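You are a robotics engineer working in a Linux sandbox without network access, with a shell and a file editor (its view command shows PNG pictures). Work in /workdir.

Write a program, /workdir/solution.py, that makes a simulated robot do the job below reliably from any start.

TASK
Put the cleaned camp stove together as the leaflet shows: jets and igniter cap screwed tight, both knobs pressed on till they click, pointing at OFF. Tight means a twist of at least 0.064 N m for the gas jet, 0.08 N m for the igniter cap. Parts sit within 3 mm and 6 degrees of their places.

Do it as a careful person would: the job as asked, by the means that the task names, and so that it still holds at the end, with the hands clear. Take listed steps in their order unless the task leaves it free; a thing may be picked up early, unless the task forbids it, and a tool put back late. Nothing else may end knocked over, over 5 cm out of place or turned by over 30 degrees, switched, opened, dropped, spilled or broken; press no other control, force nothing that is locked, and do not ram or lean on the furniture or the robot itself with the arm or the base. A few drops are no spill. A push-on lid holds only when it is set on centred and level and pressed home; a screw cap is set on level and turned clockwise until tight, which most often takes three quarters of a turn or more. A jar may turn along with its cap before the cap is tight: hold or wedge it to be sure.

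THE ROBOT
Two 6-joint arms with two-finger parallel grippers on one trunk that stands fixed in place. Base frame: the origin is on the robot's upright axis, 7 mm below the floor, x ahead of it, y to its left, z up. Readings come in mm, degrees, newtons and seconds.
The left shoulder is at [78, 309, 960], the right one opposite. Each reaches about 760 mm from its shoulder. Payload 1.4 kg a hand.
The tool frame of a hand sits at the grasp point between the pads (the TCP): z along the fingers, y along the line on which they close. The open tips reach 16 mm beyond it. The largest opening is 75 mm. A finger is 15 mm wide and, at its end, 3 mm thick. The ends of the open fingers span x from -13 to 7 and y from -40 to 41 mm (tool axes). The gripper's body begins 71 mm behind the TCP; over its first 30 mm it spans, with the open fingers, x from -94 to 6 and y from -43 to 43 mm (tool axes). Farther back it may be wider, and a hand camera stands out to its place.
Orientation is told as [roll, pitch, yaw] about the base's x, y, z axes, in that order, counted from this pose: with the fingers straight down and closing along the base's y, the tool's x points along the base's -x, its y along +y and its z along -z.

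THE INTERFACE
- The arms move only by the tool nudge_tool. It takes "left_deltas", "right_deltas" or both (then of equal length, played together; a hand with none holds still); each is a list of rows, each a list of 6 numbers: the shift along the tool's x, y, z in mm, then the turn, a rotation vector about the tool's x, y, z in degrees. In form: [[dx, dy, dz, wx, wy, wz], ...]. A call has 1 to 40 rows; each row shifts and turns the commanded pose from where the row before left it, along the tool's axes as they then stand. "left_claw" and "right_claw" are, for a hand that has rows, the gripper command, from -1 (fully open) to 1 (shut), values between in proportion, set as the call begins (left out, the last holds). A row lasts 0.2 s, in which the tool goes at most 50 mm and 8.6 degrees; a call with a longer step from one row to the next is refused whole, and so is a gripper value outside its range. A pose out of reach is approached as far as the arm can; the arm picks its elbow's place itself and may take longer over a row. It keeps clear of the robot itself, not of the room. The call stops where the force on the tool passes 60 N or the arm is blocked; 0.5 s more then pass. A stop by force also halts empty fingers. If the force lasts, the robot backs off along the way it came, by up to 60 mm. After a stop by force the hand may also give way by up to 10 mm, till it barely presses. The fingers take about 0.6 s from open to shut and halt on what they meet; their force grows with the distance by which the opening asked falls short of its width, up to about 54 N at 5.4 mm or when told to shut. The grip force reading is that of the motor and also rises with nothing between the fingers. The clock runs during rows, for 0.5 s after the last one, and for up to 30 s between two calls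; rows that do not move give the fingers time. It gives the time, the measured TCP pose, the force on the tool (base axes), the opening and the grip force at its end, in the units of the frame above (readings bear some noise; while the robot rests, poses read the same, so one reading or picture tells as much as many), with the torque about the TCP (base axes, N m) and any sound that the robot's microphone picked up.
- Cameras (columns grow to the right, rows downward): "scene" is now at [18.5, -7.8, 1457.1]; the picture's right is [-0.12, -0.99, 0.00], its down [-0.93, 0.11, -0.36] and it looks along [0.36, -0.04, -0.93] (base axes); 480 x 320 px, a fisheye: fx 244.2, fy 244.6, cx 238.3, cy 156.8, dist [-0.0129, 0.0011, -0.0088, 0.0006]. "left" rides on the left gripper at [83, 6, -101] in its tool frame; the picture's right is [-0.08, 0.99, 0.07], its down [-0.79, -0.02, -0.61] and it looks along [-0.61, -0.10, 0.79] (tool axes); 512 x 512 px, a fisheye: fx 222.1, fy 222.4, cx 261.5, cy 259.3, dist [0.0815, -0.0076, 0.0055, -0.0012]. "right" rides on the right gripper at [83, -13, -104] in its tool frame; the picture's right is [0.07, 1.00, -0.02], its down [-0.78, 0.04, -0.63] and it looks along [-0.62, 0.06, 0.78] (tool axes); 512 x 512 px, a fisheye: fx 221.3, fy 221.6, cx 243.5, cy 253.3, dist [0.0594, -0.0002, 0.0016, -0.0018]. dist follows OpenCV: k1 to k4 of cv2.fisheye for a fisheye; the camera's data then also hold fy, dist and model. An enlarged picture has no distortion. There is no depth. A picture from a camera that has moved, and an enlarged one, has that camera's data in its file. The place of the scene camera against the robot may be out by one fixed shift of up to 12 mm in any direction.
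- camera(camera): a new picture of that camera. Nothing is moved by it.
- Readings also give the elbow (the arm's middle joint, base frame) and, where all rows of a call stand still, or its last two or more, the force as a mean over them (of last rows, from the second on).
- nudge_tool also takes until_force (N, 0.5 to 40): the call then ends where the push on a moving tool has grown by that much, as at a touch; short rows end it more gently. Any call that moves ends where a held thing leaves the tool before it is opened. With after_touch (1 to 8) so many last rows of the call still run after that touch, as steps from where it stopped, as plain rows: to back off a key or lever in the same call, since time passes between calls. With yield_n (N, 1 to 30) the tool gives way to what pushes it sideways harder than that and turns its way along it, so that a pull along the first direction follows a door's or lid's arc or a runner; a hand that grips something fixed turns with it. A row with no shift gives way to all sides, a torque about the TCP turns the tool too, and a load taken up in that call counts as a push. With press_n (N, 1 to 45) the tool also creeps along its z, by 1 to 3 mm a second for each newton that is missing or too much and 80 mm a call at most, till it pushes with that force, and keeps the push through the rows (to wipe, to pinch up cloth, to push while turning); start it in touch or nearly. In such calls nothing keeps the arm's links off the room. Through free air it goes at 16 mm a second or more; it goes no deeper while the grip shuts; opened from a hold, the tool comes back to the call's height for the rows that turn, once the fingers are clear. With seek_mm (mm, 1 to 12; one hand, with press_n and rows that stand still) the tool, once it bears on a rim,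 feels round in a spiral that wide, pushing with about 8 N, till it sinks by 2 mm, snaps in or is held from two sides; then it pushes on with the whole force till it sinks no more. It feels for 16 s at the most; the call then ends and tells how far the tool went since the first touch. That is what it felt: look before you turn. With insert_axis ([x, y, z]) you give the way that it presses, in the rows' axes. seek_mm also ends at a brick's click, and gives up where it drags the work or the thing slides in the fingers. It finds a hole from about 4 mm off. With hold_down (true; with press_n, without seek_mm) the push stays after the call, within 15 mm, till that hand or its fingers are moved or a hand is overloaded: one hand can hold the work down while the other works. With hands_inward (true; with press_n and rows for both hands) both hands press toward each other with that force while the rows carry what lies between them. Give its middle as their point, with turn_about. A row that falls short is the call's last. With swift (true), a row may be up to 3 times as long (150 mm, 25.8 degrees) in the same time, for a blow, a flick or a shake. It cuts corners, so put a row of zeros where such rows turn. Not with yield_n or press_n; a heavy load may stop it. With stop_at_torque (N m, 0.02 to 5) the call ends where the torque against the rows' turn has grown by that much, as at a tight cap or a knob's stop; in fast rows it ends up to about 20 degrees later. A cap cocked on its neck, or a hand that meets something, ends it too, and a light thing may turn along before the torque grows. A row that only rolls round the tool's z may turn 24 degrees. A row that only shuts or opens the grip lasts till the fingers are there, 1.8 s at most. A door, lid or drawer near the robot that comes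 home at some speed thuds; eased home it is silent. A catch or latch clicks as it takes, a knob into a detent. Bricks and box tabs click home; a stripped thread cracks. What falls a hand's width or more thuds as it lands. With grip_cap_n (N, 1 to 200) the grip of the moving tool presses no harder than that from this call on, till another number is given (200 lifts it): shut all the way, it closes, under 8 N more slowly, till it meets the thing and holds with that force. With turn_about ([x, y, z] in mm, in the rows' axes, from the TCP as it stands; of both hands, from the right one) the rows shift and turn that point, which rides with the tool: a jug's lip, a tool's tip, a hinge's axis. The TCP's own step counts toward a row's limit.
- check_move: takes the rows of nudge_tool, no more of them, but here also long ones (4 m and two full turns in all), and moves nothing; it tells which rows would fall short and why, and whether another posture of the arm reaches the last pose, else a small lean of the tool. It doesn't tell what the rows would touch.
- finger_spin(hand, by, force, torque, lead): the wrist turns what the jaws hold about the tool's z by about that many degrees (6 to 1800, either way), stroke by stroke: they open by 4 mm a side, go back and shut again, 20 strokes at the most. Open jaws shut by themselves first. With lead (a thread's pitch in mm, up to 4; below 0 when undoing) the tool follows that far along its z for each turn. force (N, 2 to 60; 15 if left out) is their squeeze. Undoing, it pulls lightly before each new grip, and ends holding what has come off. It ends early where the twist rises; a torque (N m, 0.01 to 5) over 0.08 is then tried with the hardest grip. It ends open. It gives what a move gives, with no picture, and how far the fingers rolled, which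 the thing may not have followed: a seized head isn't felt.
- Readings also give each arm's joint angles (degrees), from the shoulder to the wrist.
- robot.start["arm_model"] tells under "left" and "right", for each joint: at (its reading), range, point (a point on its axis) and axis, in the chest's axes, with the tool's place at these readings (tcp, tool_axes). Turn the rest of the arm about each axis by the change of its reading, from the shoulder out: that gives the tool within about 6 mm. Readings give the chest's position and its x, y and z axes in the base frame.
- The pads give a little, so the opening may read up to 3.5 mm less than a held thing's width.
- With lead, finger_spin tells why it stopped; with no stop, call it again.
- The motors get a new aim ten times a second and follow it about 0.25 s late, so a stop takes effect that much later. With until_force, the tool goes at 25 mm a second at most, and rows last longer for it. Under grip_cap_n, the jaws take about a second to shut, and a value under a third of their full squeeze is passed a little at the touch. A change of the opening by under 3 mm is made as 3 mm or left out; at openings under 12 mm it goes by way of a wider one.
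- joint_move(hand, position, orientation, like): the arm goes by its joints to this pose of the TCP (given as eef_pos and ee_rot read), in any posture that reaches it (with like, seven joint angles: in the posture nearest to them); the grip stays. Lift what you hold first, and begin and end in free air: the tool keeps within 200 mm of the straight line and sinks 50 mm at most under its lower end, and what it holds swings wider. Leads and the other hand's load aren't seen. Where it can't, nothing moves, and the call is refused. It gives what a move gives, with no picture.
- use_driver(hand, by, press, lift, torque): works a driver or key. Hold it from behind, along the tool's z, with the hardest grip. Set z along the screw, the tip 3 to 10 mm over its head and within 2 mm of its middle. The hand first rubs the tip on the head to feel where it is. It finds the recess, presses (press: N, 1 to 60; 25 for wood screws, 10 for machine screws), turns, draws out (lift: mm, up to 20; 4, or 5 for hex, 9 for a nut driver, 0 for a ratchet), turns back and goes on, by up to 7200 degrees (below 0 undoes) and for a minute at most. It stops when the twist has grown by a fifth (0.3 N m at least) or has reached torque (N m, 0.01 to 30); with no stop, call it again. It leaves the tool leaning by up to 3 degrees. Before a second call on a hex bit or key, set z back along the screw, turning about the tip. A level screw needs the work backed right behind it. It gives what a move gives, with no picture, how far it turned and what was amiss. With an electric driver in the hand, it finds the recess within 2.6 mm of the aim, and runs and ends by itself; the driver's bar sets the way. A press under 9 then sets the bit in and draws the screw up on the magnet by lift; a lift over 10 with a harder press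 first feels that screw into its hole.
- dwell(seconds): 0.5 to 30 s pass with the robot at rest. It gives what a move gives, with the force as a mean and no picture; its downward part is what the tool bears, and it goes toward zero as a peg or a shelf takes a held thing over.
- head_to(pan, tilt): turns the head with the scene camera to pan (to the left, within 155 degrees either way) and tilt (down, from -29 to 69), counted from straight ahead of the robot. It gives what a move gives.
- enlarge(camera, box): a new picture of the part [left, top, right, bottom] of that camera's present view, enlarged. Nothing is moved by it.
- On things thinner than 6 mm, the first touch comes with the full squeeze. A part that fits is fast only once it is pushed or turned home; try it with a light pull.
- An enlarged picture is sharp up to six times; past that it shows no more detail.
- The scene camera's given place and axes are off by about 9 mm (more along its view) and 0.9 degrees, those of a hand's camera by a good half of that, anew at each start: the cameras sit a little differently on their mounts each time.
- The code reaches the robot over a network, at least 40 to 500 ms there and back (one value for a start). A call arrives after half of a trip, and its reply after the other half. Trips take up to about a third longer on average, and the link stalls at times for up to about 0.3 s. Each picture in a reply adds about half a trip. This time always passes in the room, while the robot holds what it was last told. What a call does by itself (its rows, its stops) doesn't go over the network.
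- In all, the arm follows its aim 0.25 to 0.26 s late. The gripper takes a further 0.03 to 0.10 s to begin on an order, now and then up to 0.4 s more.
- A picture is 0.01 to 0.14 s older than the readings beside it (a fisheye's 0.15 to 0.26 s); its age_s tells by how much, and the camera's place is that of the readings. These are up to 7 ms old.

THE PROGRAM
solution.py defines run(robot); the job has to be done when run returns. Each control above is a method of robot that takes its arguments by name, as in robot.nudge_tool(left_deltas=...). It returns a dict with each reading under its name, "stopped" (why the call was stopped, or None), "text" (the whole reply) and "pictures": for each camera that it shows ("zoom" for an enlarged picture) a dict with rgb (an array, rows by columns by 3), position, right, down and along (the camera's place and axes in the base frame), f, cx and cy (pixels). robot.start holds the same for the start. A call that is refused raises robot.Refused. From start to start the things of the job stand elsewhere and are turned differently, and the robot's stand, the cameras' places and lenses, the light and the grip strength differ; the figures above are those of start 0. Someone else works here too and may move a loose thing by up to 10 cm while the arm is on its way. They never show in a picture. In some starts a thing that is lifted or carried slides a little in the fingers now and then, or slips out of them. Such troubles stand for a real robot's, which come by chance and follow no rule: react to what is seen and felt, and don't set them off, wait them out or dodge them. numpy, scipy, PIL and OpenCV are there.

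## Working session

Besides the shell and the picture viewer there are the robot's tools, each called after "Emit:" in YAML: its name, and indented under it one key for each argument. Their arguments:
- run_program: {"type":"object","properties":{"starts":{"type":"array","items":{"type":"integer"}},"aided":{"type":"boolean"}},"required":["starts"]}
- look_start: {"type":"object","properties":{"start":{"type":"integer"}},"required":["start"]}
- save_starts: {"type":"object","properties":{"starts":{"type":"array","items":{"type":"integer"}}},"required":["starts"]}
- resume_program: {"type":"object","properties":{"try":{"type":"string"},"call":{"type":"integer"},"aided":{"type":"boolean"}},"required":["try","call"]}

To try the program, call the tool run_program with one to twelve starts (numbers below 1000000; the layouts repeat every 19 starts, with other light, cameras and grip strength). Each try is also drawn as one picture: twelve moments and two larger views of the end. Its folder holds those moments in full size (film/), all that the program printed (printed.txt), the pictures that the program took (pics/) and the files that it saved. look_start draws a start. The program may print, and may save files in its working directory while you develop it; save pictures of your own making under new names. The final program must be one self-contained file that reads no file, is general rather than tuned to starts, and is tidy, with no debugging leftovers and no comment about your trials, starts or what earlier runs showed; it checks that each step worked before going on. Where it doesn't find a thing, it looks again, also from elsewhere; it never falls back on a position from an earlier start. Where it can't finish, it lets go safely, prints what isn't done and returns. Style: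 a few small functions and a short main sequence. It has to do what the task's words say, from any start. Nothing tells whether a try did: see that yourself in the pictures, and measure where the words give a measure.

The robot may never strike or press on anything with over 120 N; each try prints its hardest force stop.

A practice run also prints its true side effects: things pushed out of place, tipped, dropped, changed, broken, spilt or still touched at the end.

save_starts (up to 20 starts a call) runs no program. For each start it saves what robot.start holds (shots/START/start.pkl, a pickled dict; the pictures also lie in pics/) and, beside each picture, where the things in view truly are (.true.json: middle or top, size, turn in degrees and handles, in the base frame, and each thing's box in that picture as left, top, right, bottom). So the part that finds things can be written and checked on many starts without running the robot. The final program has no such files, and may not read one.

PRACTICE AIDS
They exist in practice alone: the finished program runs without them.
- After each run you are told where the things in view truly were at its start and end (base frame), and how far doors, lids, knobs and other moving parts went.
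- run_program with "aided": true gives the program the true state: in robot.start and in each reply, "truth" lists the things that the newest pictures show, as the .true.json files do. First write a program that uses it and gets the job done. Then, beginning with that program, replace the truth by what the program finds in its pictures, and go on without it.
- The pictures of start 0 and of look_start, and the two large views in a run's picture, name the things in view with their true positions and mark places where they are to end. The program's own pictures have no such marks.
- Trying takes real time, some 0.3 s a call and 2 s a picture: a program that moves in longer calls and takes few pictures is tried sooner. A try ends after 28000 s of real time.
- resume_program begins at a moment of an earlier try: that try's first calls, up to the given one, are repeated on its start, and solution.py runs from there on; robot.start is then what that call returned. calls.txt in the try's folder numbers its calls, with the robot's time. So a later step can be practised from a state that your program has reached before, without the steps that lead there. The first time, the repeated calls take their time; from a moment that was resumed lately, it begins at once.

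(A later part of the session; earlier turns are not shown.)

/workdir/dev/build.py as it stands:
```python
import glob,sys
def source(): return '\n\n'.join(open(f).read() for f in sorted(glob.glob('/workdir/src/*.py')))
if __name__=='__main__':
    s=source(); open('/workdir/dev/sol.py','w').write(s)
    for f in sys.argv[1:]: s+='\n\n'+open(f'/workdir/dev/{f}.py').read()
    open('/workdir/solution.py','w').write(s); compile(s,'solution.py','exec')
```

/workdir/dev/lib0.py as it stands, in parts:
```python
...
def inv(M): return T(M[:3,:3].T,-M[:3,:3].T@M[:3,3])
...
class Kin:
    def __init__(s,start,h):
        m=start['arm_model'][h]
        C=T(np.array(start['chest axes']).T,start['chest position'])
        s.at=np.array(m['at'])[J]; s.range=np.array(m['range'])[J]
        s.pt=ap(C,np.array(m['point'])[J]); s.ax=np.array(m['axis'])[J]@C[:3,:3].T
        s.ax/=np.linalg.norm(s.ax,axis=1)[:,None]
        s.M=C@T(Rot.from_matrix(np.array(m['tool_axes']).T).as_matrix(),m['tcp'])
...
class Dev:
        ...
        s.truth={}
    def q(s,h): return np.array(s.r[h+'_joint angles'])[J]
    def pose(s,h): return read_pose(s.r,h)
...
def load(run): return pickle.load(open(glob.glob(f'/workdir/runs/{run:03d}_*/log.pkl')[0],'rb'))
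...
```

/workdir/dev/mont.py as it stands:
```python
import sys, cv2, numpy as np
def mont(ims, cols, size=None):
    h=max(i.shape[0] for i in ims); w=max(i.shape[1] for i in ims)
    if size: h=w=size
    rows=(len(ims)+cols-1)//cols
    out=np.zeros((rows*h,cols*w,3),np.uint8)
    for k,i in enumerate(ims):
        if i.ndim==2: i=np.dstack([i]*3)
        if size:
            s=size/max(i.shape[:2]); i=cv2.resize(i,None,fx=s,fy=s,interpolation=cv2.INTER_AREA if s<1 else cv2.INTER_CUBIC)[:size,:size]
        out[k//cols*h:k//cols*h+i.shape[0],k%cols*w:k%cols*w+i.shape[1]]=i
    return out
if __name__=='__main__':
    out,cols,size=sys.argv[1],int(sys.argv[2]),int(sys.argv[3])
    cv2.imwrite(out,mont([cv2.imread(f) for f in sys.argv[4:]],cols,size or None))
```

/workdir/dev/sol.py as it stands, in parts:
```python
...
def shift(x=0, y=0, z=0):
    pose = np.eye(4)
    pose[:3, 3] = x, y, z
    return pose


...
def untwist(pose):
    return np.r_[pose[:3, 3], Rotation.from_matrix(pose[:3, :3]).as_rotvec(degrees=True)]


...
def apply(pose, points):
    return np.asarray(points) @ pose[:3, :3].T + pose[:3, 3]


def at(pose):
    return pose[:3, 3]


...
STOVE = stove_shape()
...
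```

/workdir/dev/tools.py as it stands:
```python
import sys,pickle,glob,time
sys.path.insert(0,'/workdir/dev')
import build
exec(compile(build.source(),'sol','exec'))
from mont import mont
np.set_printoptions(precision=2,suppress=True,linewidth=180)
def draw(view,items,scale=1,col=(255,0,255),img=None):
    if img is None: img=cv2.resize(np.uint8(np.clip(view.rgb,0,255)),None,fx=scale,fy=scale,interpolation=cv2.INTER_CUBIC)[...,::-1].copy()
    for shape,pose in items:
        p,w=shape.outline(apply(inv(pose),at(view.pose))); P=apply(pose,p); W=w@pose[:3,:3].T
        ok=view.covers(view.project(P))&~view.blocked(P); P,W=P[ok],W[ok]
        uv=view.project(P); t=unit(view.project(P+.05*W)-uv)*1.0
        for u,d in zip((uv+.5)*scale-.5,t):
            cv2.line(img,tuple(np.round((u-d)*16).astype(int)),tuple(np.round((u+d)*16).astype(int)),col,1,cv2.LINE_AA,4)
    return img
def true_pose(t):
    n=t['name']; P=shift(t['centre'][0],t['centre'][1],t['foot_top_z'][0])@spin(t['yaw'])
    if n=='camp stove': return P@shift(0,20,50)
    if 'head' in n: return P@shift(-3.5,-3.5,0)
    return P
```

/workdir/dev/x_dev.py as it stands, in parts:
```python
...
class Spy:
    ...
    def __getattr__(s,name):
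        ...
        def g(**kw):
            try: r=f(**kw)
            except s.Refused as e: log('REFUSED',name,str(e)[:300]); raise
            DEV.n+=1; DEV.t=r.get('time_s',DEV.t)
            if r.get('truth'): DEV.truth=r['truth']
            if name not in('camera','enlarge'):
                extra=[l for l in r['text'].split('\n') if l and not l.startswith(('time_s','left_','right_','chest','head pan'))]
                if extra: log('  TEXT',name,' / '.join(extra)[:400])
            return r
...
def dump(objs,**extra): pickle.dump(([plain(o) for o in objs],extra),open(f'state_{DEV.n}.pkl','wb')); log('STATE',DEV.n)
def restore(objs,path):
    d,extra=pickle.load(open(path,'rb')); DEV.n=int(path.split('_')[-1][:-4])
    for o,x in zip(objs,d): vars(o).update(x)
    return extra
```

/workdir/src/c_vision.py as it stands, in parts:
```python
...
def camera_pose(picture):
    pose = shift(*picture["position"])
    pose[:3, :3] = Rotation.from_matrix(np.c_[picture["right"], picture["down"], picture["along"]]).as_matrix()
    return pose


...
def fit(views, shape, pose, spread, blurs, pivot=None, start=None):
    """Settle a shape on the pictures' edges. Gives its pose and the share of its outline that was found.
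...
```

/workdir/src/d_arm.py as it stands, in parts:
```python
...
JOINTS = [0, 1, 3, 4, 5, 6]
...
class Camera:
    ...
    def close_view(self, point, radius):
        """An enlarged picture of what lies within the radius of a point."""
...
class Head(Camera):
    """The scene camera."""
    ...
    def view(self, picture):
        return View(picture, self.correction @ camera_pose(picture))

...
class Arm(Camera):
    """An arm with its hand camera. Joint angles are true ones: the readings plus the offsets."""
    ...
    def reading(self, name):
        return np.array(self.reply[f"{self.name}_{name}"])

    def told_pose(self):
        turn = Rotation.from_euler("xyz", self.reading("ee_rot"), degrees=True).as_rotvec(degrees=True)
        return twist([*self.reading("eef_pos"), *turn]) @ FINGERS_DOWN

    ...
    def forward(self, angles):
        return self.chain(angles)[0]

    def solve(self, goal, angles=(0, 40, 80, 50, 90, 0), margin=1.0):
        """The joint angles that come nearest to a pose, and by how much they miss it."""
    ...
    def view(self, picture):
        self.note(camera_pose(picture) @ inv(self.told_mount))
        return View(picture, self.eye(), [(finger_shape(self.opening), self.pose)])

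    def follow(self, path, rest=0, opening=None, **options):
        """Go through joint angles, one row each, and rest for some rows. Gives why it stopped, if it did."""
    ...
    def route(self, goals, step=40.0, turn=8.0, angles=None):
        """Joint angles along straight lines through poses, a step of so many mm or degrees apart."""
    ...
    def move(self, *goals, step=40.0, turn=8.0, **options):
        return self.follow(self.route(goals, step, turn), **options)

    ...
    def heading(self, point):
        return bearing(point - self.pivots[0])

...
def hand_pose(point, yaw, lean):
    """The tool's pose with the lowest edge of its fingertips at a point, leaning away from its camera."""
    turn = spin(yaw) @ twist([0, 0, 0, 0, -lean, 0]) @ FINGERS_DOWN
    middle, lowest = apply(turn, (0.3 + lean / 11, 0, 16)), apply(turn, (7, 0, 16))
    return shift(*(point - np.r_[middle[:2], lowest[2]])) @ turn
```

Emit:
run_program:
  starts: [2,11]
  aided: true

```text
start 2: the program ran to its end; ended at 131 s after 88 calls; force stops 0; side effects: none; picture: runs/010_start2/film.png
truly, at the start (base frame, mm): camp stove middle [641.0, -65.0, 781.0], turned -162.0 degrees; small burner head middle [584.0, 240.0, 759.0], turned 65.0 degrees; small flame ring middle [514.0, 200.0, 759.0], turned -112.0 degrees; small burner cap middle [504.0, 296.0, 756.0], turned -90.0 degrees; pan support middle [717.0, 229.0, 775.0], turned 98.0 degrees; large burner head middle [558.0, -351.0, 759.0], turned -29.0 degrees; large flame ring middle [479.0, -447.0, 759.0], turned 29.0 degrees; large burner cap middle [480.0, -373.0, 756.0], turned -5.0 degrees; pan support middle [696.0, -362.0, 775.0], turned -85.0 degrees; gas jet middle [595.0, 141.0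, 756.0], turned -27.0 degrees; gas knob middle [518.0, 134.0, 762.0], turned -89.0 degrees; gas jet middle [542.0, -277.0, 756.0], turned -20.0 degrees; gas knob middle [479.0, -265.0, 762.0], turned -165.0 degrees; igniter cap middle [552.0, 295.0, 758.0], turned -57.0 degrees
truly, at the end (base frame, mm): camp stove middle [641.0, -65.0, 781.0], turned -162.0 degrees; small burner head middle [584.0, 240.0, 759.0], turned 65.0 degrees; small flame ring middle [514.0, 200.0, 759.0], turned -112.0 degrees; small burner cap middle [504.0, 296.0, 756.0], turned -90.0 degrees; pan support middle [717.0, 229.0, 775.0], turned 98.0 degrees; large burner head middle [558.0, -351.0, 759.0], turned -29.0 degrees; large flame ring middle [479.0, -447.0, 759.0], turned 29.0 degrees; large burner cap middle [480.0, -373.0, 756.0], turned -5.0 degrees; pan support middle [696.0, -362.0, 775.0], turned -85.0 degrees; gas jet middle [595.0, 141.0, 756.0], turned -27.0 degrees; gas knob middle [518.0, 134.0, 762.0], turned -89.0 degrees; gas jet middle [542.0, -277.0, 756.0], turned -20.0 degrees; gas knob middle [479.0, -265.0, 762.0], turned -165.0 degrees; igniter cap middle [552.0, 295.0, 758.0], turned -57.0 degrees; beige parts tray middle [609.0, -364.0, 750.0], turned -88.0 degrees; camp stove leaflet middle [850.0, -56.0, 1030.0], turned -90.0 degrees

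start 11: the program ran to its end; ended at 133 s after 88 calls; force stops 0; side effects: none; picture: runs/010_start11/film.png
truly, at the start (base frame, mm): camp stove middle [513.0, 18.0, 781.0], turned -85.0 degrees; small burner head middle [515.0, 295.0, 759.0], turned 147.0 degrees; small flame ring middle [429.0, 293.0, 759.0], turned -103.0 degrees; small burner cap middle [409.0, 410.0, 756.0], turned 125.0 degrees; pan support middle [638.0, 349.0, 775.0], turned 90.0 degrees; large burner head middle [534.0, -304.0, 759.0], turned -47.0 degrees; large flame ring middle [426.0, -277.0, 759.0], turned 55.0 degrees; large burner cap middle [471.0, -355.0, 756.0], turned 176.0 degrees; pan support middle [658.0, -258.0, 775.0], turned 105.0 degrees; gas knob middle [450.0, 228.0, 762.0], turned -17.0 degrees; gas jet middle [496.0, -216.0, 756.0], turned 102.0 degrees; gas knob middle [440.0, -196.0, 762.0], turned -177.0 degrees; igniter cap middle [484.0, 408.0, 758.0], turned 4.0 degrees; beige parts tray middle [551.0, 334.0, 750.0], turned -84.0 degrees; beige parts tray middle [568.0, -287.0, 750.0], turned -84.0 degrees
truly, at the end (base frame, mm): camp stove middle [513.0, 18.0, 781.0], turned -85.0 degrees; small burner head middle [515.0, 295.0, 759.0], turned 147.0 degrees; small flame ring middle [429.0, 293.0, 759.0], turned -103.0 degrees; small burner cap middle [409.0, 410.0, 756.0], turned 125.0 degrees; pan support middle [638.0, 349.0, 775.0], turned 90.0 degrees; large flame ring middle [426.0, -277.0, 759.0], turned 55.0 degrees; large burner cap middle [471.0, -355.0, 756.0], turned 176.0 degrees; pan support middle [658.0, -258.0, 775.0], turned 105.0 degrees; gas jet middle [521.0, 221.0, 756.0], turned 74.0 degrees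; gas knob middle [450.0, 228.0, 762.0], turned -17.0 degrees; gas jet middle [496.0, -216.0, 756.0], turned 102.0 degrees; gas knob middle [440.0, -196.0, 762.0], turned -177.0 degrees; igniter cap middle [484.0, 408.0, 758.0], turned 4.0 degrees; camp stove leaflet middle [781.0, 49.0, 1030.0], turned -84.0 degrees; beige parts tray middle [568.0, -287.0, 750.0], turned -84.0 degrees; beige parts tray middle [551.0, 334.0, 750.0], turned -84.0 degrees
```

```bash
cd /workdir && cut -c1-170 runs/010_start2/log.txt | awk '!(/TEXT/ && c++>2)'; grep -v TEXT runs/010_start11/log.txt | tail -5;  python3 - <<'E'
import numpy as np
np.set_printoptions(precision=2,suppress=True,linewidth=200)
D=np.load('/workdir/runs/010_start2/id.npy')
for d in D: print(f'{d[0]-D[0,0]:5.2f}',d[:6]-d[6:12],d[12:])
for s in(2,11):
  D=np.load(f'/workdir/runs/010_start{s}/id.npy')
  print([np.polyfit(np.radians(D[:,j]-D[:,6+j]),D[:,12+j],1) for j in range(6)]); E=D[:,:6]-D[:,6:12]; print(E[13],E[27])
E
```

```text
[1 t1]   TEXT nudge_tool left joints allow a turn about the tool's z of: [80.0, -160.0]
[2 t2]   TEXT nudge_tool right joints allow a turn about the tool's z of: [160.0, -80.0]
[6 t4]   fit#1 find_stove 0.21 [ 3.87  7.82 31.4   2.17  1.01 -2.67]
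[6 t4]   fit#2 find_stove 0.67 [13.27  8.42 10.69  0.2  -1.69  0.16]
[6 t4] scene 0.6661319041445692 [-9.26  5.69 -0.43  0.    0.    0.16]
[7 t11]   TEXT nudge_tool left joints allow a turn about the tool's z of: [120.0, -120.0]
[8 t11]   fit#3 calibrate 0.62 [-3.57  6.64  3.9  -0.11 -0.4   2.28]
[11 t16]   fit#4 calibrate 0.74 [  5.08 -15.56  29.68  -2.8   -0.94  -0.01]
[14 t20]   fit#5 calibrate 0.57 [-17.4   -1.42 -17.21   0.78   3.1   -0.44]
[16 t24]   fit#6 calibrate 0.63 [ 0.61  3.27 -0.91 -0.46  0.21  0.19]
[18 t28]   fit#7 calibrate 0.67 [ 1.29  3.35  0.41 -0.63  0.11  0.13]
[20 t32]   fit#8 calibrate 0.62 [ 0.53  1.92 -4.08  0.56 -0.1   0.32]
[23 t36]   fit#9 calibrate 0.69 [ 3.06  4.35 -2.43  0.25  0.35  0.36]
[24 t36]   fit#10 calibrate 0.41 [-4.83  0.81  0.88 -0.15 -0.03 -0.3 ]
[27 t46]   fit#11 calibrate 0.60 [32.61  0.57 29.    1.79 -5.13 -2.92]
[30 t51]   fit#12 calibrate 0.61 [-15.58  -2.33  -8.89  -3.36   0.08  -1.26]
[33 t55]   fit#13 calibrate 0.60 [-9.1   6.6   9.26  0.89 -0.09  0.46]
[35 t60]   fit#14 calibrate 0.61 [-1.48 -3.15  3.78  0.02 -0.39  0.06]
[37 t64]   fit#15 calibrate 0.56 [-3.05 -1.23  4.5  -0.52 -0.37  0.15]
[39 t69]   fit#16 calibrate 0.59 [-3.94 -2.69  0.63 -1.3   0.07  0.2 ]
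[42 t74]   fit#17 calibrate 0.69 [20.27  8.59 47.56  0.88 -4.56  0.45]
[43 t74]   fit#18 calibrate 0.37 [-5.4  -1.53 -3.56  0.04 -0.31  0.19]
[44 t80] calibrated [11.89  3.38  9.24  0.    0.   -0.67]
[44 t80] left [ 0.82 -0.91 -0.25  1.32 -0.31 -2.  ] [-0.79 -2.65 -3.46  0.3  -0.28  0.28]
[44 t80] right [-1.32  1.23 -3.22  7.35 -1.3  -2.79] [ 1.32 -6.08 -0.25  0.05  0.51  0.21]
[88 t131] STATE 88
[43 t75]   fit#18 calibrate 0.38 [-1.35 -4.8  -0.75  0.27 -0.02  0.29]
[44 t82] calibrated [-4.15 -7.58  4.64 -0.   -0.    0.74]
[44 t82] left [ 0.09  0.48 -1.18  3.66  2.47  1.36] [-2.26 -1.87 -4.37  0.46  0.19  0.39]
[44 t82] right [ 0.36 -0.59  0.36  0.76 -1.17 -1.91] [ 3.61 -2.23  0.37 -0.27  0.5   0.02]
[88 t132] STATE 88
 0.00 [ 0.14  0.63 -0.46  0.55  0.23 -0.03] [-0.03  1.39  2.66  2.43  0.02 -0.01]
 0.20 [0.16 0.23 0.   0.19 0.48 0.16] [ 0.03 -0.41 -0.92 -0.87 -0.02 -0.01]
 0.40 [ 0.17  0.37 -0.52  0.35  0.14 -0.  ] [-0.86  1.59  2.82  2.49  0.23 -0.12]
 0.60 [ 0.15  0.69 -0.47  0.58  0.33  0.18] [ 0.2  -0.78 -0.96 -0.7  -0.06  0.  ]
 0.80 [ 0.2   0.63 -0.04  0.3   0.58  0.4 ] [-0.04 -0.81 -1.18 -0.94  0.03 -0.06]
 1.00 [-0.03  0.62  0.25  0.08  0.07  0.12] [ 0.05 -0.12 -0.18 -0.14 -0.   -0.07]
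 1.20 [ 0.08  0.54 -0.15  0.05  0.21  0.02] [-0.    1.07  2.26  2.12 -0.08 -0.  ]
 1.40 [ 0.1   0.92 -0.81  0.72  0.44  0.23] [-0.03 -0.5  -0.58 -0.4  -0.02 -0.01]
 1.60 [ 0.07  0.7  -0.19  0.08  0.11  0.02] [-0.11  1.03  2.06  1.9   0.02  0.01]
 1.80 [ 0.22  0.82 -0.36  0.43  0.35  0.25] [-0.3   0.38  0.65  0.56  0.08 -0.04]
 2.00 [ 0.12  0.92 -0.64  0.58  0.2   0.43] [ 0.23 -0.82 -1.1  -0.84 -0.07  0.  ]
 2.20 [ 0.19  1.01 -0.5   0.53  0.32  0.13] [ 0.26 -0.15  0.24  0.38 -0.06 -0.  ]
 2.40 [ 0.2   1.   -0.59  0.61  0.27  0.31] [ 0.25  0.19  0.54  0.54 -0.08  0.  ]
 2.60 [ 0.18  0.42  0.45 -0.29  0.18  0.26] [-0.05 -0.72 -1.04 -0.82 -0.   -0.02]
 2.40 [ 0.08 -0.02  0.74 -0.53  0.13 -0.01] [-0.14 -0.37 -0.3  -0.12  0.05 -0.  ]
 2.20 [-0.19 -0.29  1.32 -0.84 -0.16 -0.26] [-0.02 -0.83 -1.5  -1.33 -0.01 -0.02]
 2.00 [-0.17 -0.49  0.86 -0.67 -0.26  0.02] [ 0.29  0.28  0.56  0.52 -0.06  0.04]
 1.80 [-0.2  -0.65  0.82 -0.66 -0.41 -0.19] [ 0.47  1.27  2.51  2.31 -0.13  0.03]
 1.60 [-0.31 -0.66  0.47 -0.09 -0.58 -0.37] [-0.21 -0.25 -0.67 -0.69  0.08  0.03]
 1.40 [-0.27 -0.84  0.26 -0.28 -0.6  -0.17] [-0.22  0.63  0.65  0.4   0.07  0.02]
 1.20 [-0.12 -0.82 -0.19 -0.02 -0.46 -0.4 ] [-0.46  0.15  0.23  0.19  0.11  0.03]
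 1.00 [-0.22 -0.55 -0.09  0.24 -0.51 -0.27] [ 0.11 -0.82 -1.86 -1.78  0.02  0.02]
 0.80 [-0.22 -0.59  0.13 -0.03 -0.53 -0.01] [-0.59  0.75  0.91  0.67  0.21 -0.11]
 0.60 [-0.21 -0.73  0.22 -0.24 -0.29 -0.28] [ 0.31 -1.3  -2.33 -2.09 -0.06  0.03]
 0.40 [-0.23 -0.94  0.45 -0.65 -0.33 -0.13] [ 0.21 -0.36 -1.35 -1.45 -0.04  0.07]
 0.20 [-0.15 -1.01  0.09 -0.21 -0.33 -0.25] [ 0.37  1.07  1.5   1.22 -0.09  0.08]
 0.00 [-0.17 -0.68  0.18  0.2  -0.13 -0.07] [ 0.46 -0.58 -1.06 -0.96 -0.12  0.09]
-0.20 [-0.19 -0.72 -0.17  0.3  -0.2  -0.19] [ 0.29 -0.97 -1.52 -1.29 -0.1   0.05]
 0.80 [0.2  0.12 0.58 0.06 0.   0.05] [-0.12 -0.59 -0.65 -0.45  0.02  0.  ]
 1.80 [ 0.08  0.05  0.69 -0.26  0.23  0.11] [-0.02 -0.58 -1.48 -1.45  0.    0.03]
 2.80 [0.12 0.76 0.23 0.15 0.15 0.13] [-0.15 -0.75 -0.42 -0.04  0.04 -0.03]
 2.90 [ 0.21  0.89 -0.62  0.59  0.34  0.29] [ 0.12 -0.02  0.52  0.64 -0.04 -0.04]
 3.00 [ 0.28  0.75 -0.31  0.22  0.51  0.44] [-0.07  0.55  1.09  0.98  0.01  0.02]
 1.00 [-0.46 -0.77 -0.65 -0.08 -0.35 -0.35] [ 0.3   1.    1.19  0.86 -0.08  0.01]
-1.00 [-0.1  -1.07  0.96 -0.55 -0.15 -0.16] [ 0.15 -1.35 -2.41 -2.17 -0.04  0.03]
-1.10 [-0.18 -1.22  1.43 -0.97 -0.24 -0.24] [ 0.21  0.81  1.1   0.89 -0.04  0.06]
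-1.20 [-0.27 -1.16  1.15 -0.55 -0.36 -0.32] [-0.18 -0.77 -1.72 -1.72  0.09  0.03]
-1.25 [-0.27 -1.22  0.79 -0.48 -0.43 -0.42] [-0.13  0.51  0.53  0.34  0.08  0.07]
-1.30 [-0.29 -0.8  -0.02  0.06 -0.25 -0.1 ] [ 0.19 -1.05 -2.28 -2.2  -0.03  0.08]
 2.70 [-0.02  0.68 -0.38  0.44  0.04 -0.01] [-0.07  1.29  2.3   1.98  0.01 -0.07]
 2.80 [ 0.07  0.44 -0.02  0.02  0.19  0.06] [-0.02  1.27  2.42  2.14 -0.01 -0.02]
 2.90 [0.12 0.56 0.1  0.09 0.31 0.21] [-0.21 -0.06  0.46  0.6   0.01 -0.02]
 2.90 [0.12 0.56 0.1  0.09 0.31 0.21] [ 0.38  0.06  0.12  0.12 -0.16 -0.01]
[array([-15.26,   0.01]), array([5.91, 0.01]), array([-41.1 ,   0.13]), array([29.8 ,  0.04]), array([-2.3 , -0.01]), array([-5.1,  0. ])]
[ 0.18  0.42  0.45 -0.29  0.18  0.26] [-0.19 -0.72 -0.17  0.3  -0.2  -0.19]
[array([-24.56,   0.  ]), array([-0.86, -0.11]), array([-14.74,  -0.11]), array([22.31, -0.09]), array([ 1.87, -0.01]), array([-6.3,  0. ])]
[ 0.14  0.06 -0.46  0.35  0.41  0.31] [-0.21 -0.51 -0.31  0.06 -0.13 -0.04]
```

```bash
cd /workdir && python3 dev/mont.py /tmp/m.png 5 400 runs/010_start2/dbg/000[3-9]*.jpg runs/010_start2/dbg/0010_[01].jpg runs/010_start2/dbg/001[1-8]*.jpg; cd dev; python3 - <<'E'
from tools import *
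import lib0
L=lib0.load(8)
class R: start=L['start']
A={n:Arm(R,n) for n in('left','right')}
X=[];Y=[];Z=[]
for e in L['log']:
    if e['cam']=='scene' or e['box'] is not None: continue
    a=A[e['cam']]; a.reply=e['r']
    if a.name!='left': continue
    q=a.reading('joint angles')[JOINTS]
    X.append(untwist(inv(a.forward(q))@a.told_pose())); Y.append(untwist(inv(a.forward(q))@camera_pose(e['d'])@inv(a.told_mount))); Z.append(untwist(inv(a.told_pose())@camera_pose(e['d'])@inv(a.told_mount)))
for W in X,Y,Z: print(np.mean(W,0),np.std(W,0))
print(repr(e['d']['position'].tolist()),e['d']['right'].tolist(),e['r']['left_joint angles'],e['r']['left_ee_rot'],e['r']['left_elbow'],e['r']['chest position'],e['r']['chest axes'])
E
```

```text
[-0.16 -0.19 -0.34 -0.   -0.02  0.03] [0.33 0.33 0.26 0.05 0.06 0.05]
[-0.07 -0.17 -0.32 -0.04  0.    0.07] [0.33 0.31 0.28 0.03 0.05 0.04]
[ 0.09  0.02  0.02 -0.03  0.03  0.04] [0.14 0.17 0.13 0.05 0.04 0.03]
[556.7, 169.9, 951.8] [0.8955, -0.4207, 0.1447] [26.4, 58.2, 0.0, 40.4, 74.5, 73.5, -78.5] [3.8, -17.4, -106.5] [279.1, 191.0, 1099.0] [0.2, 0.1, 959.8] [[1.0, 0.0, 0.0], [0.0, 1.0, 0.0], [0.0, 0.0, 1.0]]
```

View /tmp/m.png

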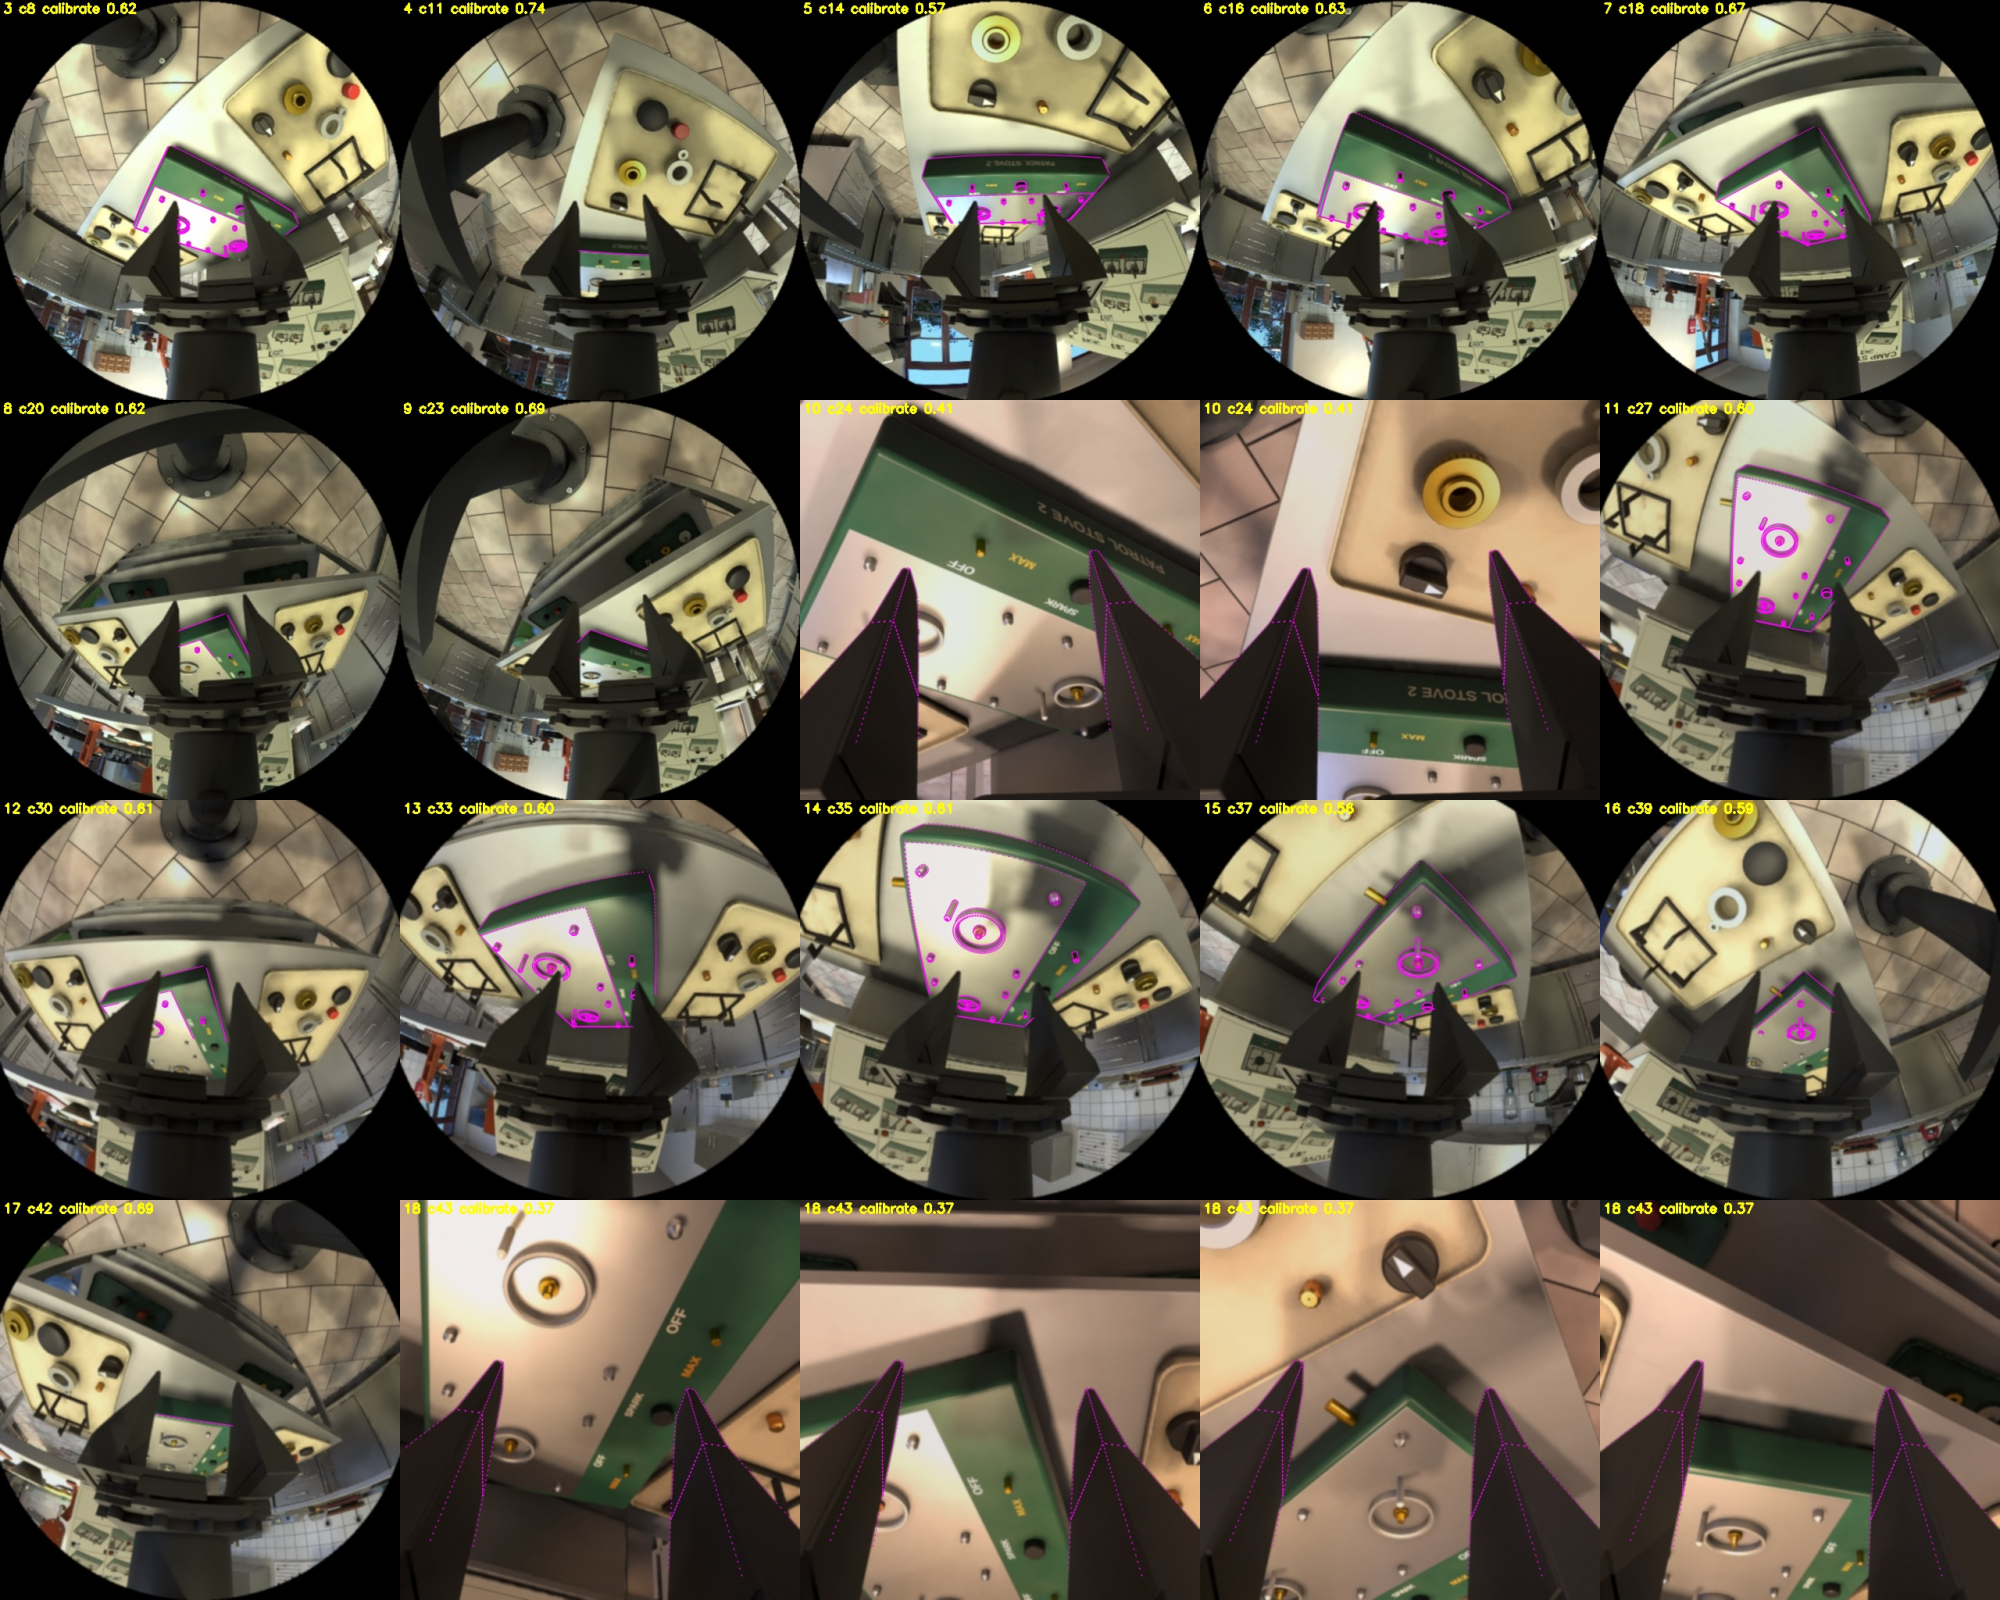

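```bash
cd /workdir && sed -i "s/not l.startswith(('time_s','left_','right_','chest','head pan'))/not l.startswith(('time_s','left_','right_','chest','head pan','left joints','right joints'))/" dev/x_dev.py && cat > dev/x_id.py <<'E'
def run(robot):
    robot=Spy(robot); now=robot.start; print(list(now))
    robot.start=pickle.load(open('/workdir/shots/11/start.pkl','rb'))
    arms=[Arm(robot,n) for n in('left','right')]; head=Head(robot)
    S=restore(arms+[head],'/workdir/runs/010_start11/state_88.pkl')['S']
    a=arms[1]; p=apply(S,(82,0,45)); h=a.heading(p)
    a.move(hand_pose(p,h,25),rest=2); D=[]
    def rec(): D.append(dict(sent=a.sent,read=a.read,r=a.reply,pic=robot.camera(camera='right')['pictures']['right']))
    for d in [.15]*12+[-.15]*14:
        a.follow([a.aim+d*np.array([1,-1,1,1,1,1])]); rec()
    for i in range(3): a.follow([],rest=1); rec()
    F=[]
    for o in(75,45,15):
        a.follow([],rest=3,opening=o); v=a.close_view(at(a.pose),55); F.append((a.opening,dict(vars(v),blockers=[])))
    pickle.dump((D,F),open('id.pkl','wb'))
E
python3 dev/build.py x_dev x_id; tail -3 runs/010_start11/calls.txt | cut -c1-200
```

```text
86 130.0 s nudge_tool
87 131.0 s nudge_tool
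88 132.4 s nudge_tool
```

Emit:
resume_program:
  try: "010_start11"
  call: 88
  aided: true

```text
start 11: the program ran to its end; ended at 186 s after 65 calls; force stops 0; side effects: none; picture: runs/011_start11/film.png
truly, at the start (base frame, mm): camp stove middle [513.0, 18.0, 781.0], turned -85.0 degrees; small burner head middle [515.0, 295.0, 759.0], turned 147.0 degrees; small flame ring middle [429.0, 293.0, 759.0], turned -103.0 degrees; small burner cap middle [409.0, 410.0, 756.0], turned 125.0 degrees; pan support middle [638.0, 349.0, 775.0], turned 90.0 degrees; large burner head middle [534.0, -304.0, 759.0], turned -47.0 degrees; large flame ring middle [426.0, -277.0, 759.0], turned 55.0 degrees; large burner cap middle [471.0, -355.0, 756.0], turned 176.0 degrees; pan support middle [658.0, -258.0, 775.0], turned 105.0 degrees; gas knob middle [450.0, 228.0, 762.0], turned -17.0 degrees; gas jet middle [496.0, -216.0, 756.0], turned 102.0 degrees; gas knob middle [440.0, -196.0, 762.0], turned -177.0 degrees; igniter cap middle [484.0, 408.0, 758.0], turned 4.0 degrees; beige parts tray middle [551.0, 334.0, 750.0], turned -84.0 degrees; beige parts tray middle [568.0, -287.0, 750.0], turned -84.0 degrees
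truly, at the end (base frame, mm): camp stove middle [513.0, 18.0, 781.0], turned -85.0 degrees; small burner head middle [515.0, 295.0, 759.0], turned 147.0 degrees; small flame ring middle [429.0, 293.0, 759.0], turned -103.0 degrees; small burner cap middle [409.0, 410.0, 756.0], turned 125.0 degrees; pan support middle [638.0, 349.0, 775.0], turned 90.0 degrees; large burner head middle [534.0, -304.0, 759.0], turned -47.0 degrees; large flame ring middle [426.0, -277.0, 759.0], turned 55.0 degrees; large burner cap middle [471.0, -355.0, 756.0], turned 176.0 degrees; pan support middle [658.0, -258.0, 775.0], turned 105.0 degrees; gas knob middle [450.0, 228.0, 762.0], turned -17.0 degrees; gas jet middle [496.0, -216.0, 756.0], turned 102.0 degrees; gas knob middle [440.0, -196.0, 762.0], turned -177.0 degrees; igniter cap middle [484.0, 408.0, 758.0], turned 4.0 degrees; beige parts tray middle [568.0, -287.0, 750.0], turned -84.0 degrees; camp stove leaflet middle [781.0, 49.0, 1030.0], turned -84.0 degrees; beige parts tray middle [551.0, 334.0, 750.0], turned -84.0 degrees
['stopped', 'text', 'time_s', 'left_eef_pos', 'left_ee_rot', 'left_force', 'left_mean force', 'left_moment', 'left_opening', 'left_finger_force', 'left_joint angles', 'left_elbow', 'right_eef_pos', 'right_ee_rot', 'right_force', 'right_mean force', 'right_moment', 'right_opening', 'right_finger_force', 'right_joint angles', 'right_elbow', "right joints allow a turn about the tool's z of", 'chest position', 'chest axes', 'head pan, tilt', 'truth', 'pictures', 'arm_model']
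```

```bash
cd /workdir/dev && cat > t_id.py <<'E'
from tools import *
D,F=pickle.load(open('../runs/011_start11/id.pkl','rb'))
class R: start=pickle.load(open('/workdir/shots/11/start.pkl','rb'))
a=Arm(R,'right'); d,ex=pickle.load(open('../runs/010_start11/state_88.pkl','rb')); vars(a).update(d[1]); S=ex['S']
print(D[0]['sent'])
for d in D:
    a.reply=d['r']; v=a.view(d['pic']); P,sc=fit([v],STOVE,S,(5,5,5,1,1,1),(5,3,2,1,.5,.3),at(v.pose))
    true=S@inv(P)@a.pose
    print(d['sent']-a.reading('joint angles')[JOINTS],(d['sent']-a.read),a.reading('force'),a.reading('moment'),untwist(inv(a.pose)@true))
E
python3 t_id.py
```

```text
[26.84 48.48 64.65 41.47 91.32  2.06]
[ 0.04 -0.42 -0.35  0.37 -0.18 -0.24] [-0.1  -0.4  -0.53  0.61 -0.26 -0.24] [ 3.3  2.1 -0.6] [0.01 0.   0.  ] [-0.01 -3.2  -0.74 -0.17  0.14 -0.  ]
[-0.01 -0.67  0.3  -0.58 -0.13 -0.19] [ 0.04 -0.59  0.14 -0.38 -0.18 -0.19] [-1.8 -1.5 -1. ] [ 0.   -0.04 -0.04] [ 0.01 -3.   -0.87 -0.21  0.11  0.01]
[ 0.14 -0.82  0.45 -0.43  0.02 -0.04] [ 0.19 -0.7   0.22 -0.2  -0.03 -0.04] [2.8 1.1 0.9] [0.01 0.04 0.02] [-0.07 -3.05 -0.84 -0.21  0.13  0.01]
[ 0.29 -0.87  0.3  -0.28  0.17  0.11] [ 0.31 -0.72  0.03 -0.01  0.11  0.09] [ 5.1  1.9 -0.9] [-0.02 -0.02 -0.01] [-0.17 -3.28 -0.65 -0.23  0.12  0.03]
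[ 0.34 -0.72  0.05 -0.03  0.32  0.16] [ 0.34 -0.75 -0.14  0.11  0.24  0.19] [ 5.2  1.8 -0.2] [0.   0.03 0.04] [ 0.08 -3.29 -0.77 -0.25  0.12  0.02]
[ 0.19 -0.77 -0.1   0.02  0.07  0.31] [ 0.21 -0.6  -0.34  0.28  0.06  0.37] [ 5.   2.6 -0.1] [0.01 0.05 0.02] [-0.09 -2.9  -0.39 -0.27  0.13  0.  ]
[ 0.14 -0.62 -0.25  0.27  0.22  0.26] [ 0.15 -0.58 -0.41  0.43  0.16  0.31] [4.2 1.5 0.2] [0.   0.02 0.06] [ 0.09 -3.03 -0.63 -0.3   0.14  0.01]
[ 0.19 -0.77  0.   -0.28  0.37  0.51] [ 0.24 -0.71 -0.18 -0.02  0.33  0.49] [ 4.3  1.3 -0.4] [ 0.01 -0.01  0.04] [ 0.02 -2.98 -0.57 -0.27  0.13  0.02]
[ 0.14 -0.92  0.15 -0.13  0.52  0.56] [ 0.21 -0.89  0.04  0.09  0.45  0.58] [4.2 1.  0.1] [-0.01  0.02  0.04] [ 0.09 -2.84 -0.69 -0.29  0.12  0.03]
[ 0.09 -0.87  0.1   0.12  0.17  0.31] [ 0.15 -0.88 -0.02  0.23  0.19  0.36] [7.7 4.  0.5] [0.   0.04 0.03] [ 0.14 -2.9  -0.48 -0.27  0.14  0.02]
[ 0.14 -0.92  0.25  0.17  0.32  0.46] [ 0.23 -0.88  0.02  0.4   0.34  0.45] [ 4.4  1.4 -1. ] [0.   0.06 0.02] [ 0.01 -2.77 -0.5  -0.24  0.14  0.01]
[ 0.19 -1.07  0.4   0.02  0.27  0.21] [ 0.19 -1.03  0.21  0.24  0.28  0.16] [6.2 3.8 0.1] [ 0.03  0.03 -0.02] [ 0.07 -2.87 -0.42 -0.25  0.15  0.02]
[ 0.04 -0.92  0.25 -0.13  0.12 -0.04] [ 0.05 -0.91  0.11  0.02  0.13  0.01] [0.4 0.4 0. ] [ 0.03 -0.05  0.06] [ 0.15 -2.75 -0.55 -0.24  0.12  0.02]
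[-0.01 -0.77  0.1  -0.28  0.07 -0.09] [ 0.05 -0.68 -0.19  0.    0.04 -0.09] [ 2.2  1.5 -0.7] [0.02 0.04 0.  ] [-0.08 -1.59 -0.53 -0.25  0.15 -0.07]
[-0.06 -0.62 -0.05 -0.33 -0.08 -0.24] [-0.03 -0.52 -0.36 -0.14 -0.11 -0.22] [ 0.8  0.9 -1.4] [-0.03  0.03 -0.01] [-0.11 -0.95 -0.52 -0.28  0.14 -0.13]
[-0.21 -0.47 -0.2  -0.58 -0.23 -0.39] [-0.15 -0.5  -0.3  -0.38 -0.26 -0.35] [-1.1  0.  -0.3] [ 0.    0.02 -0.03] [ 0.18 -0.69 -0.87 -0.28  0.12 -0.13]
[-0.26 -0.42  0.35 -0.63 -0.28 -0.14] [-0.25 -0.3   0.12 -0.43 -0.36 -0.16] [-2.6 -0.4 -0.9] [-0.11 -0.02 -0.01] [-0.12 -0.44 -0.82 -0.28  0.12 -0.22]
[-0.21 -0.27  0.2  -0.78 -0.43 -0.29] [-0.22 -0.17 -0.05 -0.54 -0.48 -0.28] [-2.  -0.8 -0.9] [-0.02  0.   -0.02] [-0.16 -0.45 -1.05 -0.25  0.13 -0.21]
[-0.26 -0.02  0.35 -0.63 -0.48 -0.04] [-0.26  0.02  0.18 -0.37 -0.5  -0.09] [4.2 2.9 0.7] [-0.1   0.   -0.08] [-0.1  -0.56 -0.72 -0.29  0.09 -0.21]
[-0.31  0.03  0.3  -0.68 -0.63 -0.19] [-0.31  0.12  0.01 -0.49 -0.65 -0.18] [-3.  -0.9 -0.4] [-0.05  0.   -0.03] [-0.36 -0.3  -1.18 -0.26  0.08 -0.21]
[-0.26  0.18  0.35 -0.73 -0.58 -0.24] [-0.25  0.26  0.19 -0.52 -0.63 -0.24] [2.6 1.4 0.7] [-0.09  0.05 -0.03] [-0.23 -0.39 -1.1  -0.26  0.03 -0.23]
[-0.21  0.33  0.2  -0.58 -0.33  0.01] [-0.21  0.43 -0.03 -0.38 -0.38  0.01] [-3.6  0.6  0.7] [-0.02  0.05 -0.03] [-0.35 -0.37 -1.23 -0.26  0.05 -0.19]
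[-0.16  0.48  0.05 -0.53 -0.28 -0.14] [-0.17  0.55 -0.18 -0.25 -0.34 -0.17] [ 0.1  0.5 -0.2] [ 0.    0.01 -0.04] [-0.45 -0.6  -1.43 -0.28  0.04 -0.19]
[-0.31  0.53  0.3  -0.68 -0.43 -0.29] [-0.26  0.55  0.11 -0.45 -0.46 -0.28] [1.  1.6 0.2] [-0.06  0.08 -0.09] [-0.35 -0.35 -1.54 -0.27  0.01 -0.19]
[-0.26  0.28  0.75 -0.83 -0.58 -0.34] [-0.27  0.44  0.43 -0.56 -0.56 -0.38] [-5.4 -1.8 -0.4] [ 0.   -0.02 -0.03] [-0.62 -0.5  -1.34 -0.24 -0.   -0.2 ]
[-0.21  0.33  0.7  -0.78 -0.03 -0.29] [-0.2   0.43  0.49 -0.59 -0.08 -0.3 ] [0.6 1.1 0.8] [-0.02  0.03 -0.05] [-0.36 -0.58 -1.4  -0.26  0.02 -0.21]
[-0.21  0.33  0.7  -0.78 -0.03 -0.29] [-0.2   0.43  0.49 -0.59 -0.08 -0.3 ] [-0.9 -0.9 -0.1] [-0.06 -0.02 -0.05] [-0.37 -0.6  -1.38 -0.28  0.02 -0.21]
[-0.21  0.33  0.7  -0.78 -0.03 -0.29] [-0.2   0.43  0.49 -0.59 -0.08 -0.3 ] [-1.6  0.1  0.4] [ 0.    0.   -0.04] [-0.38 -0.58 -1.39 -0.27  0.03 -0.21]
[-0.21  0.33  0.7  -0.78 -0.03 -0.29] [-0.2   0.43  0.49 -0.59 -0.08 -0.3 ] [-1.   0.6  0.9] [-0.01  0.01 -0.06] [-0.38 -0.58 -1.38 -0.27  0.04 -0.21]
```

```bash
cd /workdir && cat > dev/x_id.py <<'E'
def run(robot):
    robot=Spy(robot)
    robot.start=pickle.load(open('/workdir/shots/11/start.pkl','rb'))
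    arms=[Arm(robot,n) for n in('left','right')]; head=Head(robot)
    S=restore(arms+[head],'/workdir/runs/010_start11/state_88.pkl')['S']
    a=arms[1]; p=apply(S,(82,0,45)); h=a.heading(p)
    G=hand_pose(p,h,25); a.move(G,rest=2); D=[]
    def rec(tag,G): D.append(dict(tag=tag,G=G,sent=a.sent,read=a.read,r=a.reply,pic=robot.camera(camera='right')['pictures']['right']))
    for step in(8,3):
      for d in [0,0,0,.5,1,1.5,2]:
        g=shift(d*np.cos(np.radians(h+45))*1.41,d*np.sin(np.radians(h+45))*1.41)@G
        up=a.solve(shift(0,0,20)@g,a.aim)[0]; side=np.array([1,0,0,0,1.5,1.5])
        a.follow([up+side,up+side,up+side/2,up]+a.route([g],step,angles=up),rest=1); rec(f'{step} hover {d}',g)
        if step==3:
            g=shift(0,0,-3)@g; a.move(g,rest=1); rec('   on',g)
    pickle.dump((D,[]),open('id.pkl','wb'))
E
python3 dev/build.py x_dev x_id
```

```text
(no output)
```

Emit:
resume_program:
  try: "010_start11"
  call: 88
  aided: true

```text
start 11: the program ran to its end; ended at 193 s after 43 calls; force stops 0; side effects: none; picture: runs/012_start11/film.png
truly, at the start (base frame, mm): camp stove middle [513.0, 18.0, 781.0], turned -85.0 degrees; small burner head middle [515.0, 295.0, 759.0], turned 147.0 degrees; small flame ring middle [429.0, 293.0, 759.0], turned -103.0 degrees; small burner cap middle [409.0, 410.0, 756.0], turned 125.0 degrees; pan support middle [638.0, 349.0, 775.0], turned 90.0 degrees; large burner head middle [534.0, -304.0, 759.0], turned -47.0 degrees; large flame ring middle [426.0, -277.0, 759.0], turned 55.0 degrees; large burner cap middle [471.0, -355.0, 756.0], turned 176.0 degrees; pan support middle [658.0, -258.0, 775.0], turned 105.0 degrees; gas knob middle [450.0, 228.0, 762.0],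 turned -17.0 degrees; gas jet middle [496.0, -216.0, 756.0], turned 102.0 degrees; gas knob middle [440.0, -196.0, 762.0], turned -177.0 degrees; igniter cap middle [484.0, 408.0, 758.0], turned 4.0 degrees; beige parts tray middle [551.0, 334.0, 750.0], turned -84.0 degrees; beige parts tray middle [568.0, -287.0, 750.0], turned -84.0 degrees
truly, at the end (base frame, mm): camp stove middle [513.0, 18.0, 781.0], turned -85.0 degrees; small burner head middle [515.0, 295.0, 759.0], turned 147.0 degrees; small flame ring middle [429.0, 293.0, 759.0], turned -103.0 degrees; small burner cap middle [409.0, 410.0, 756.0], turned 125.0 degrees; pan support middle [638.0, 349.0, 775.0], turned 90.0 degrees; large burner head middle [534.0, -304.0, 759.0], turned -47.0 degrees; large flame ring middle [426.0, -277.0, 759.0], turned 55.0 degrees; large burner cap middle [471.0, -355.0, 756.0], turned 176.0 degrees; pan support middle [658.0, -258.0, 775.0], turned 105.0 degrees; gas jet middle [521.0, 221.0, 756.0], turned 74.0 degrees; gas knob middle [450.0, 228.0, 762.0], turned -17.0 degrees; gas jet middle [496.0, -216.0, 756.0], turned 102.0 degrees; gas knob middle [440.0, -196.0, 762.0], turned -177.0 degrees; igniter cap middle [484.0, 408.0, 758.0], turned 4.0 degrees; beige parts tray middle [568.0, -287.0, 750.0], turned -84.0 degrees; camp stove leaflet middle [781.0, 49.0, 1030.0], turned -84.0 degrees
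```

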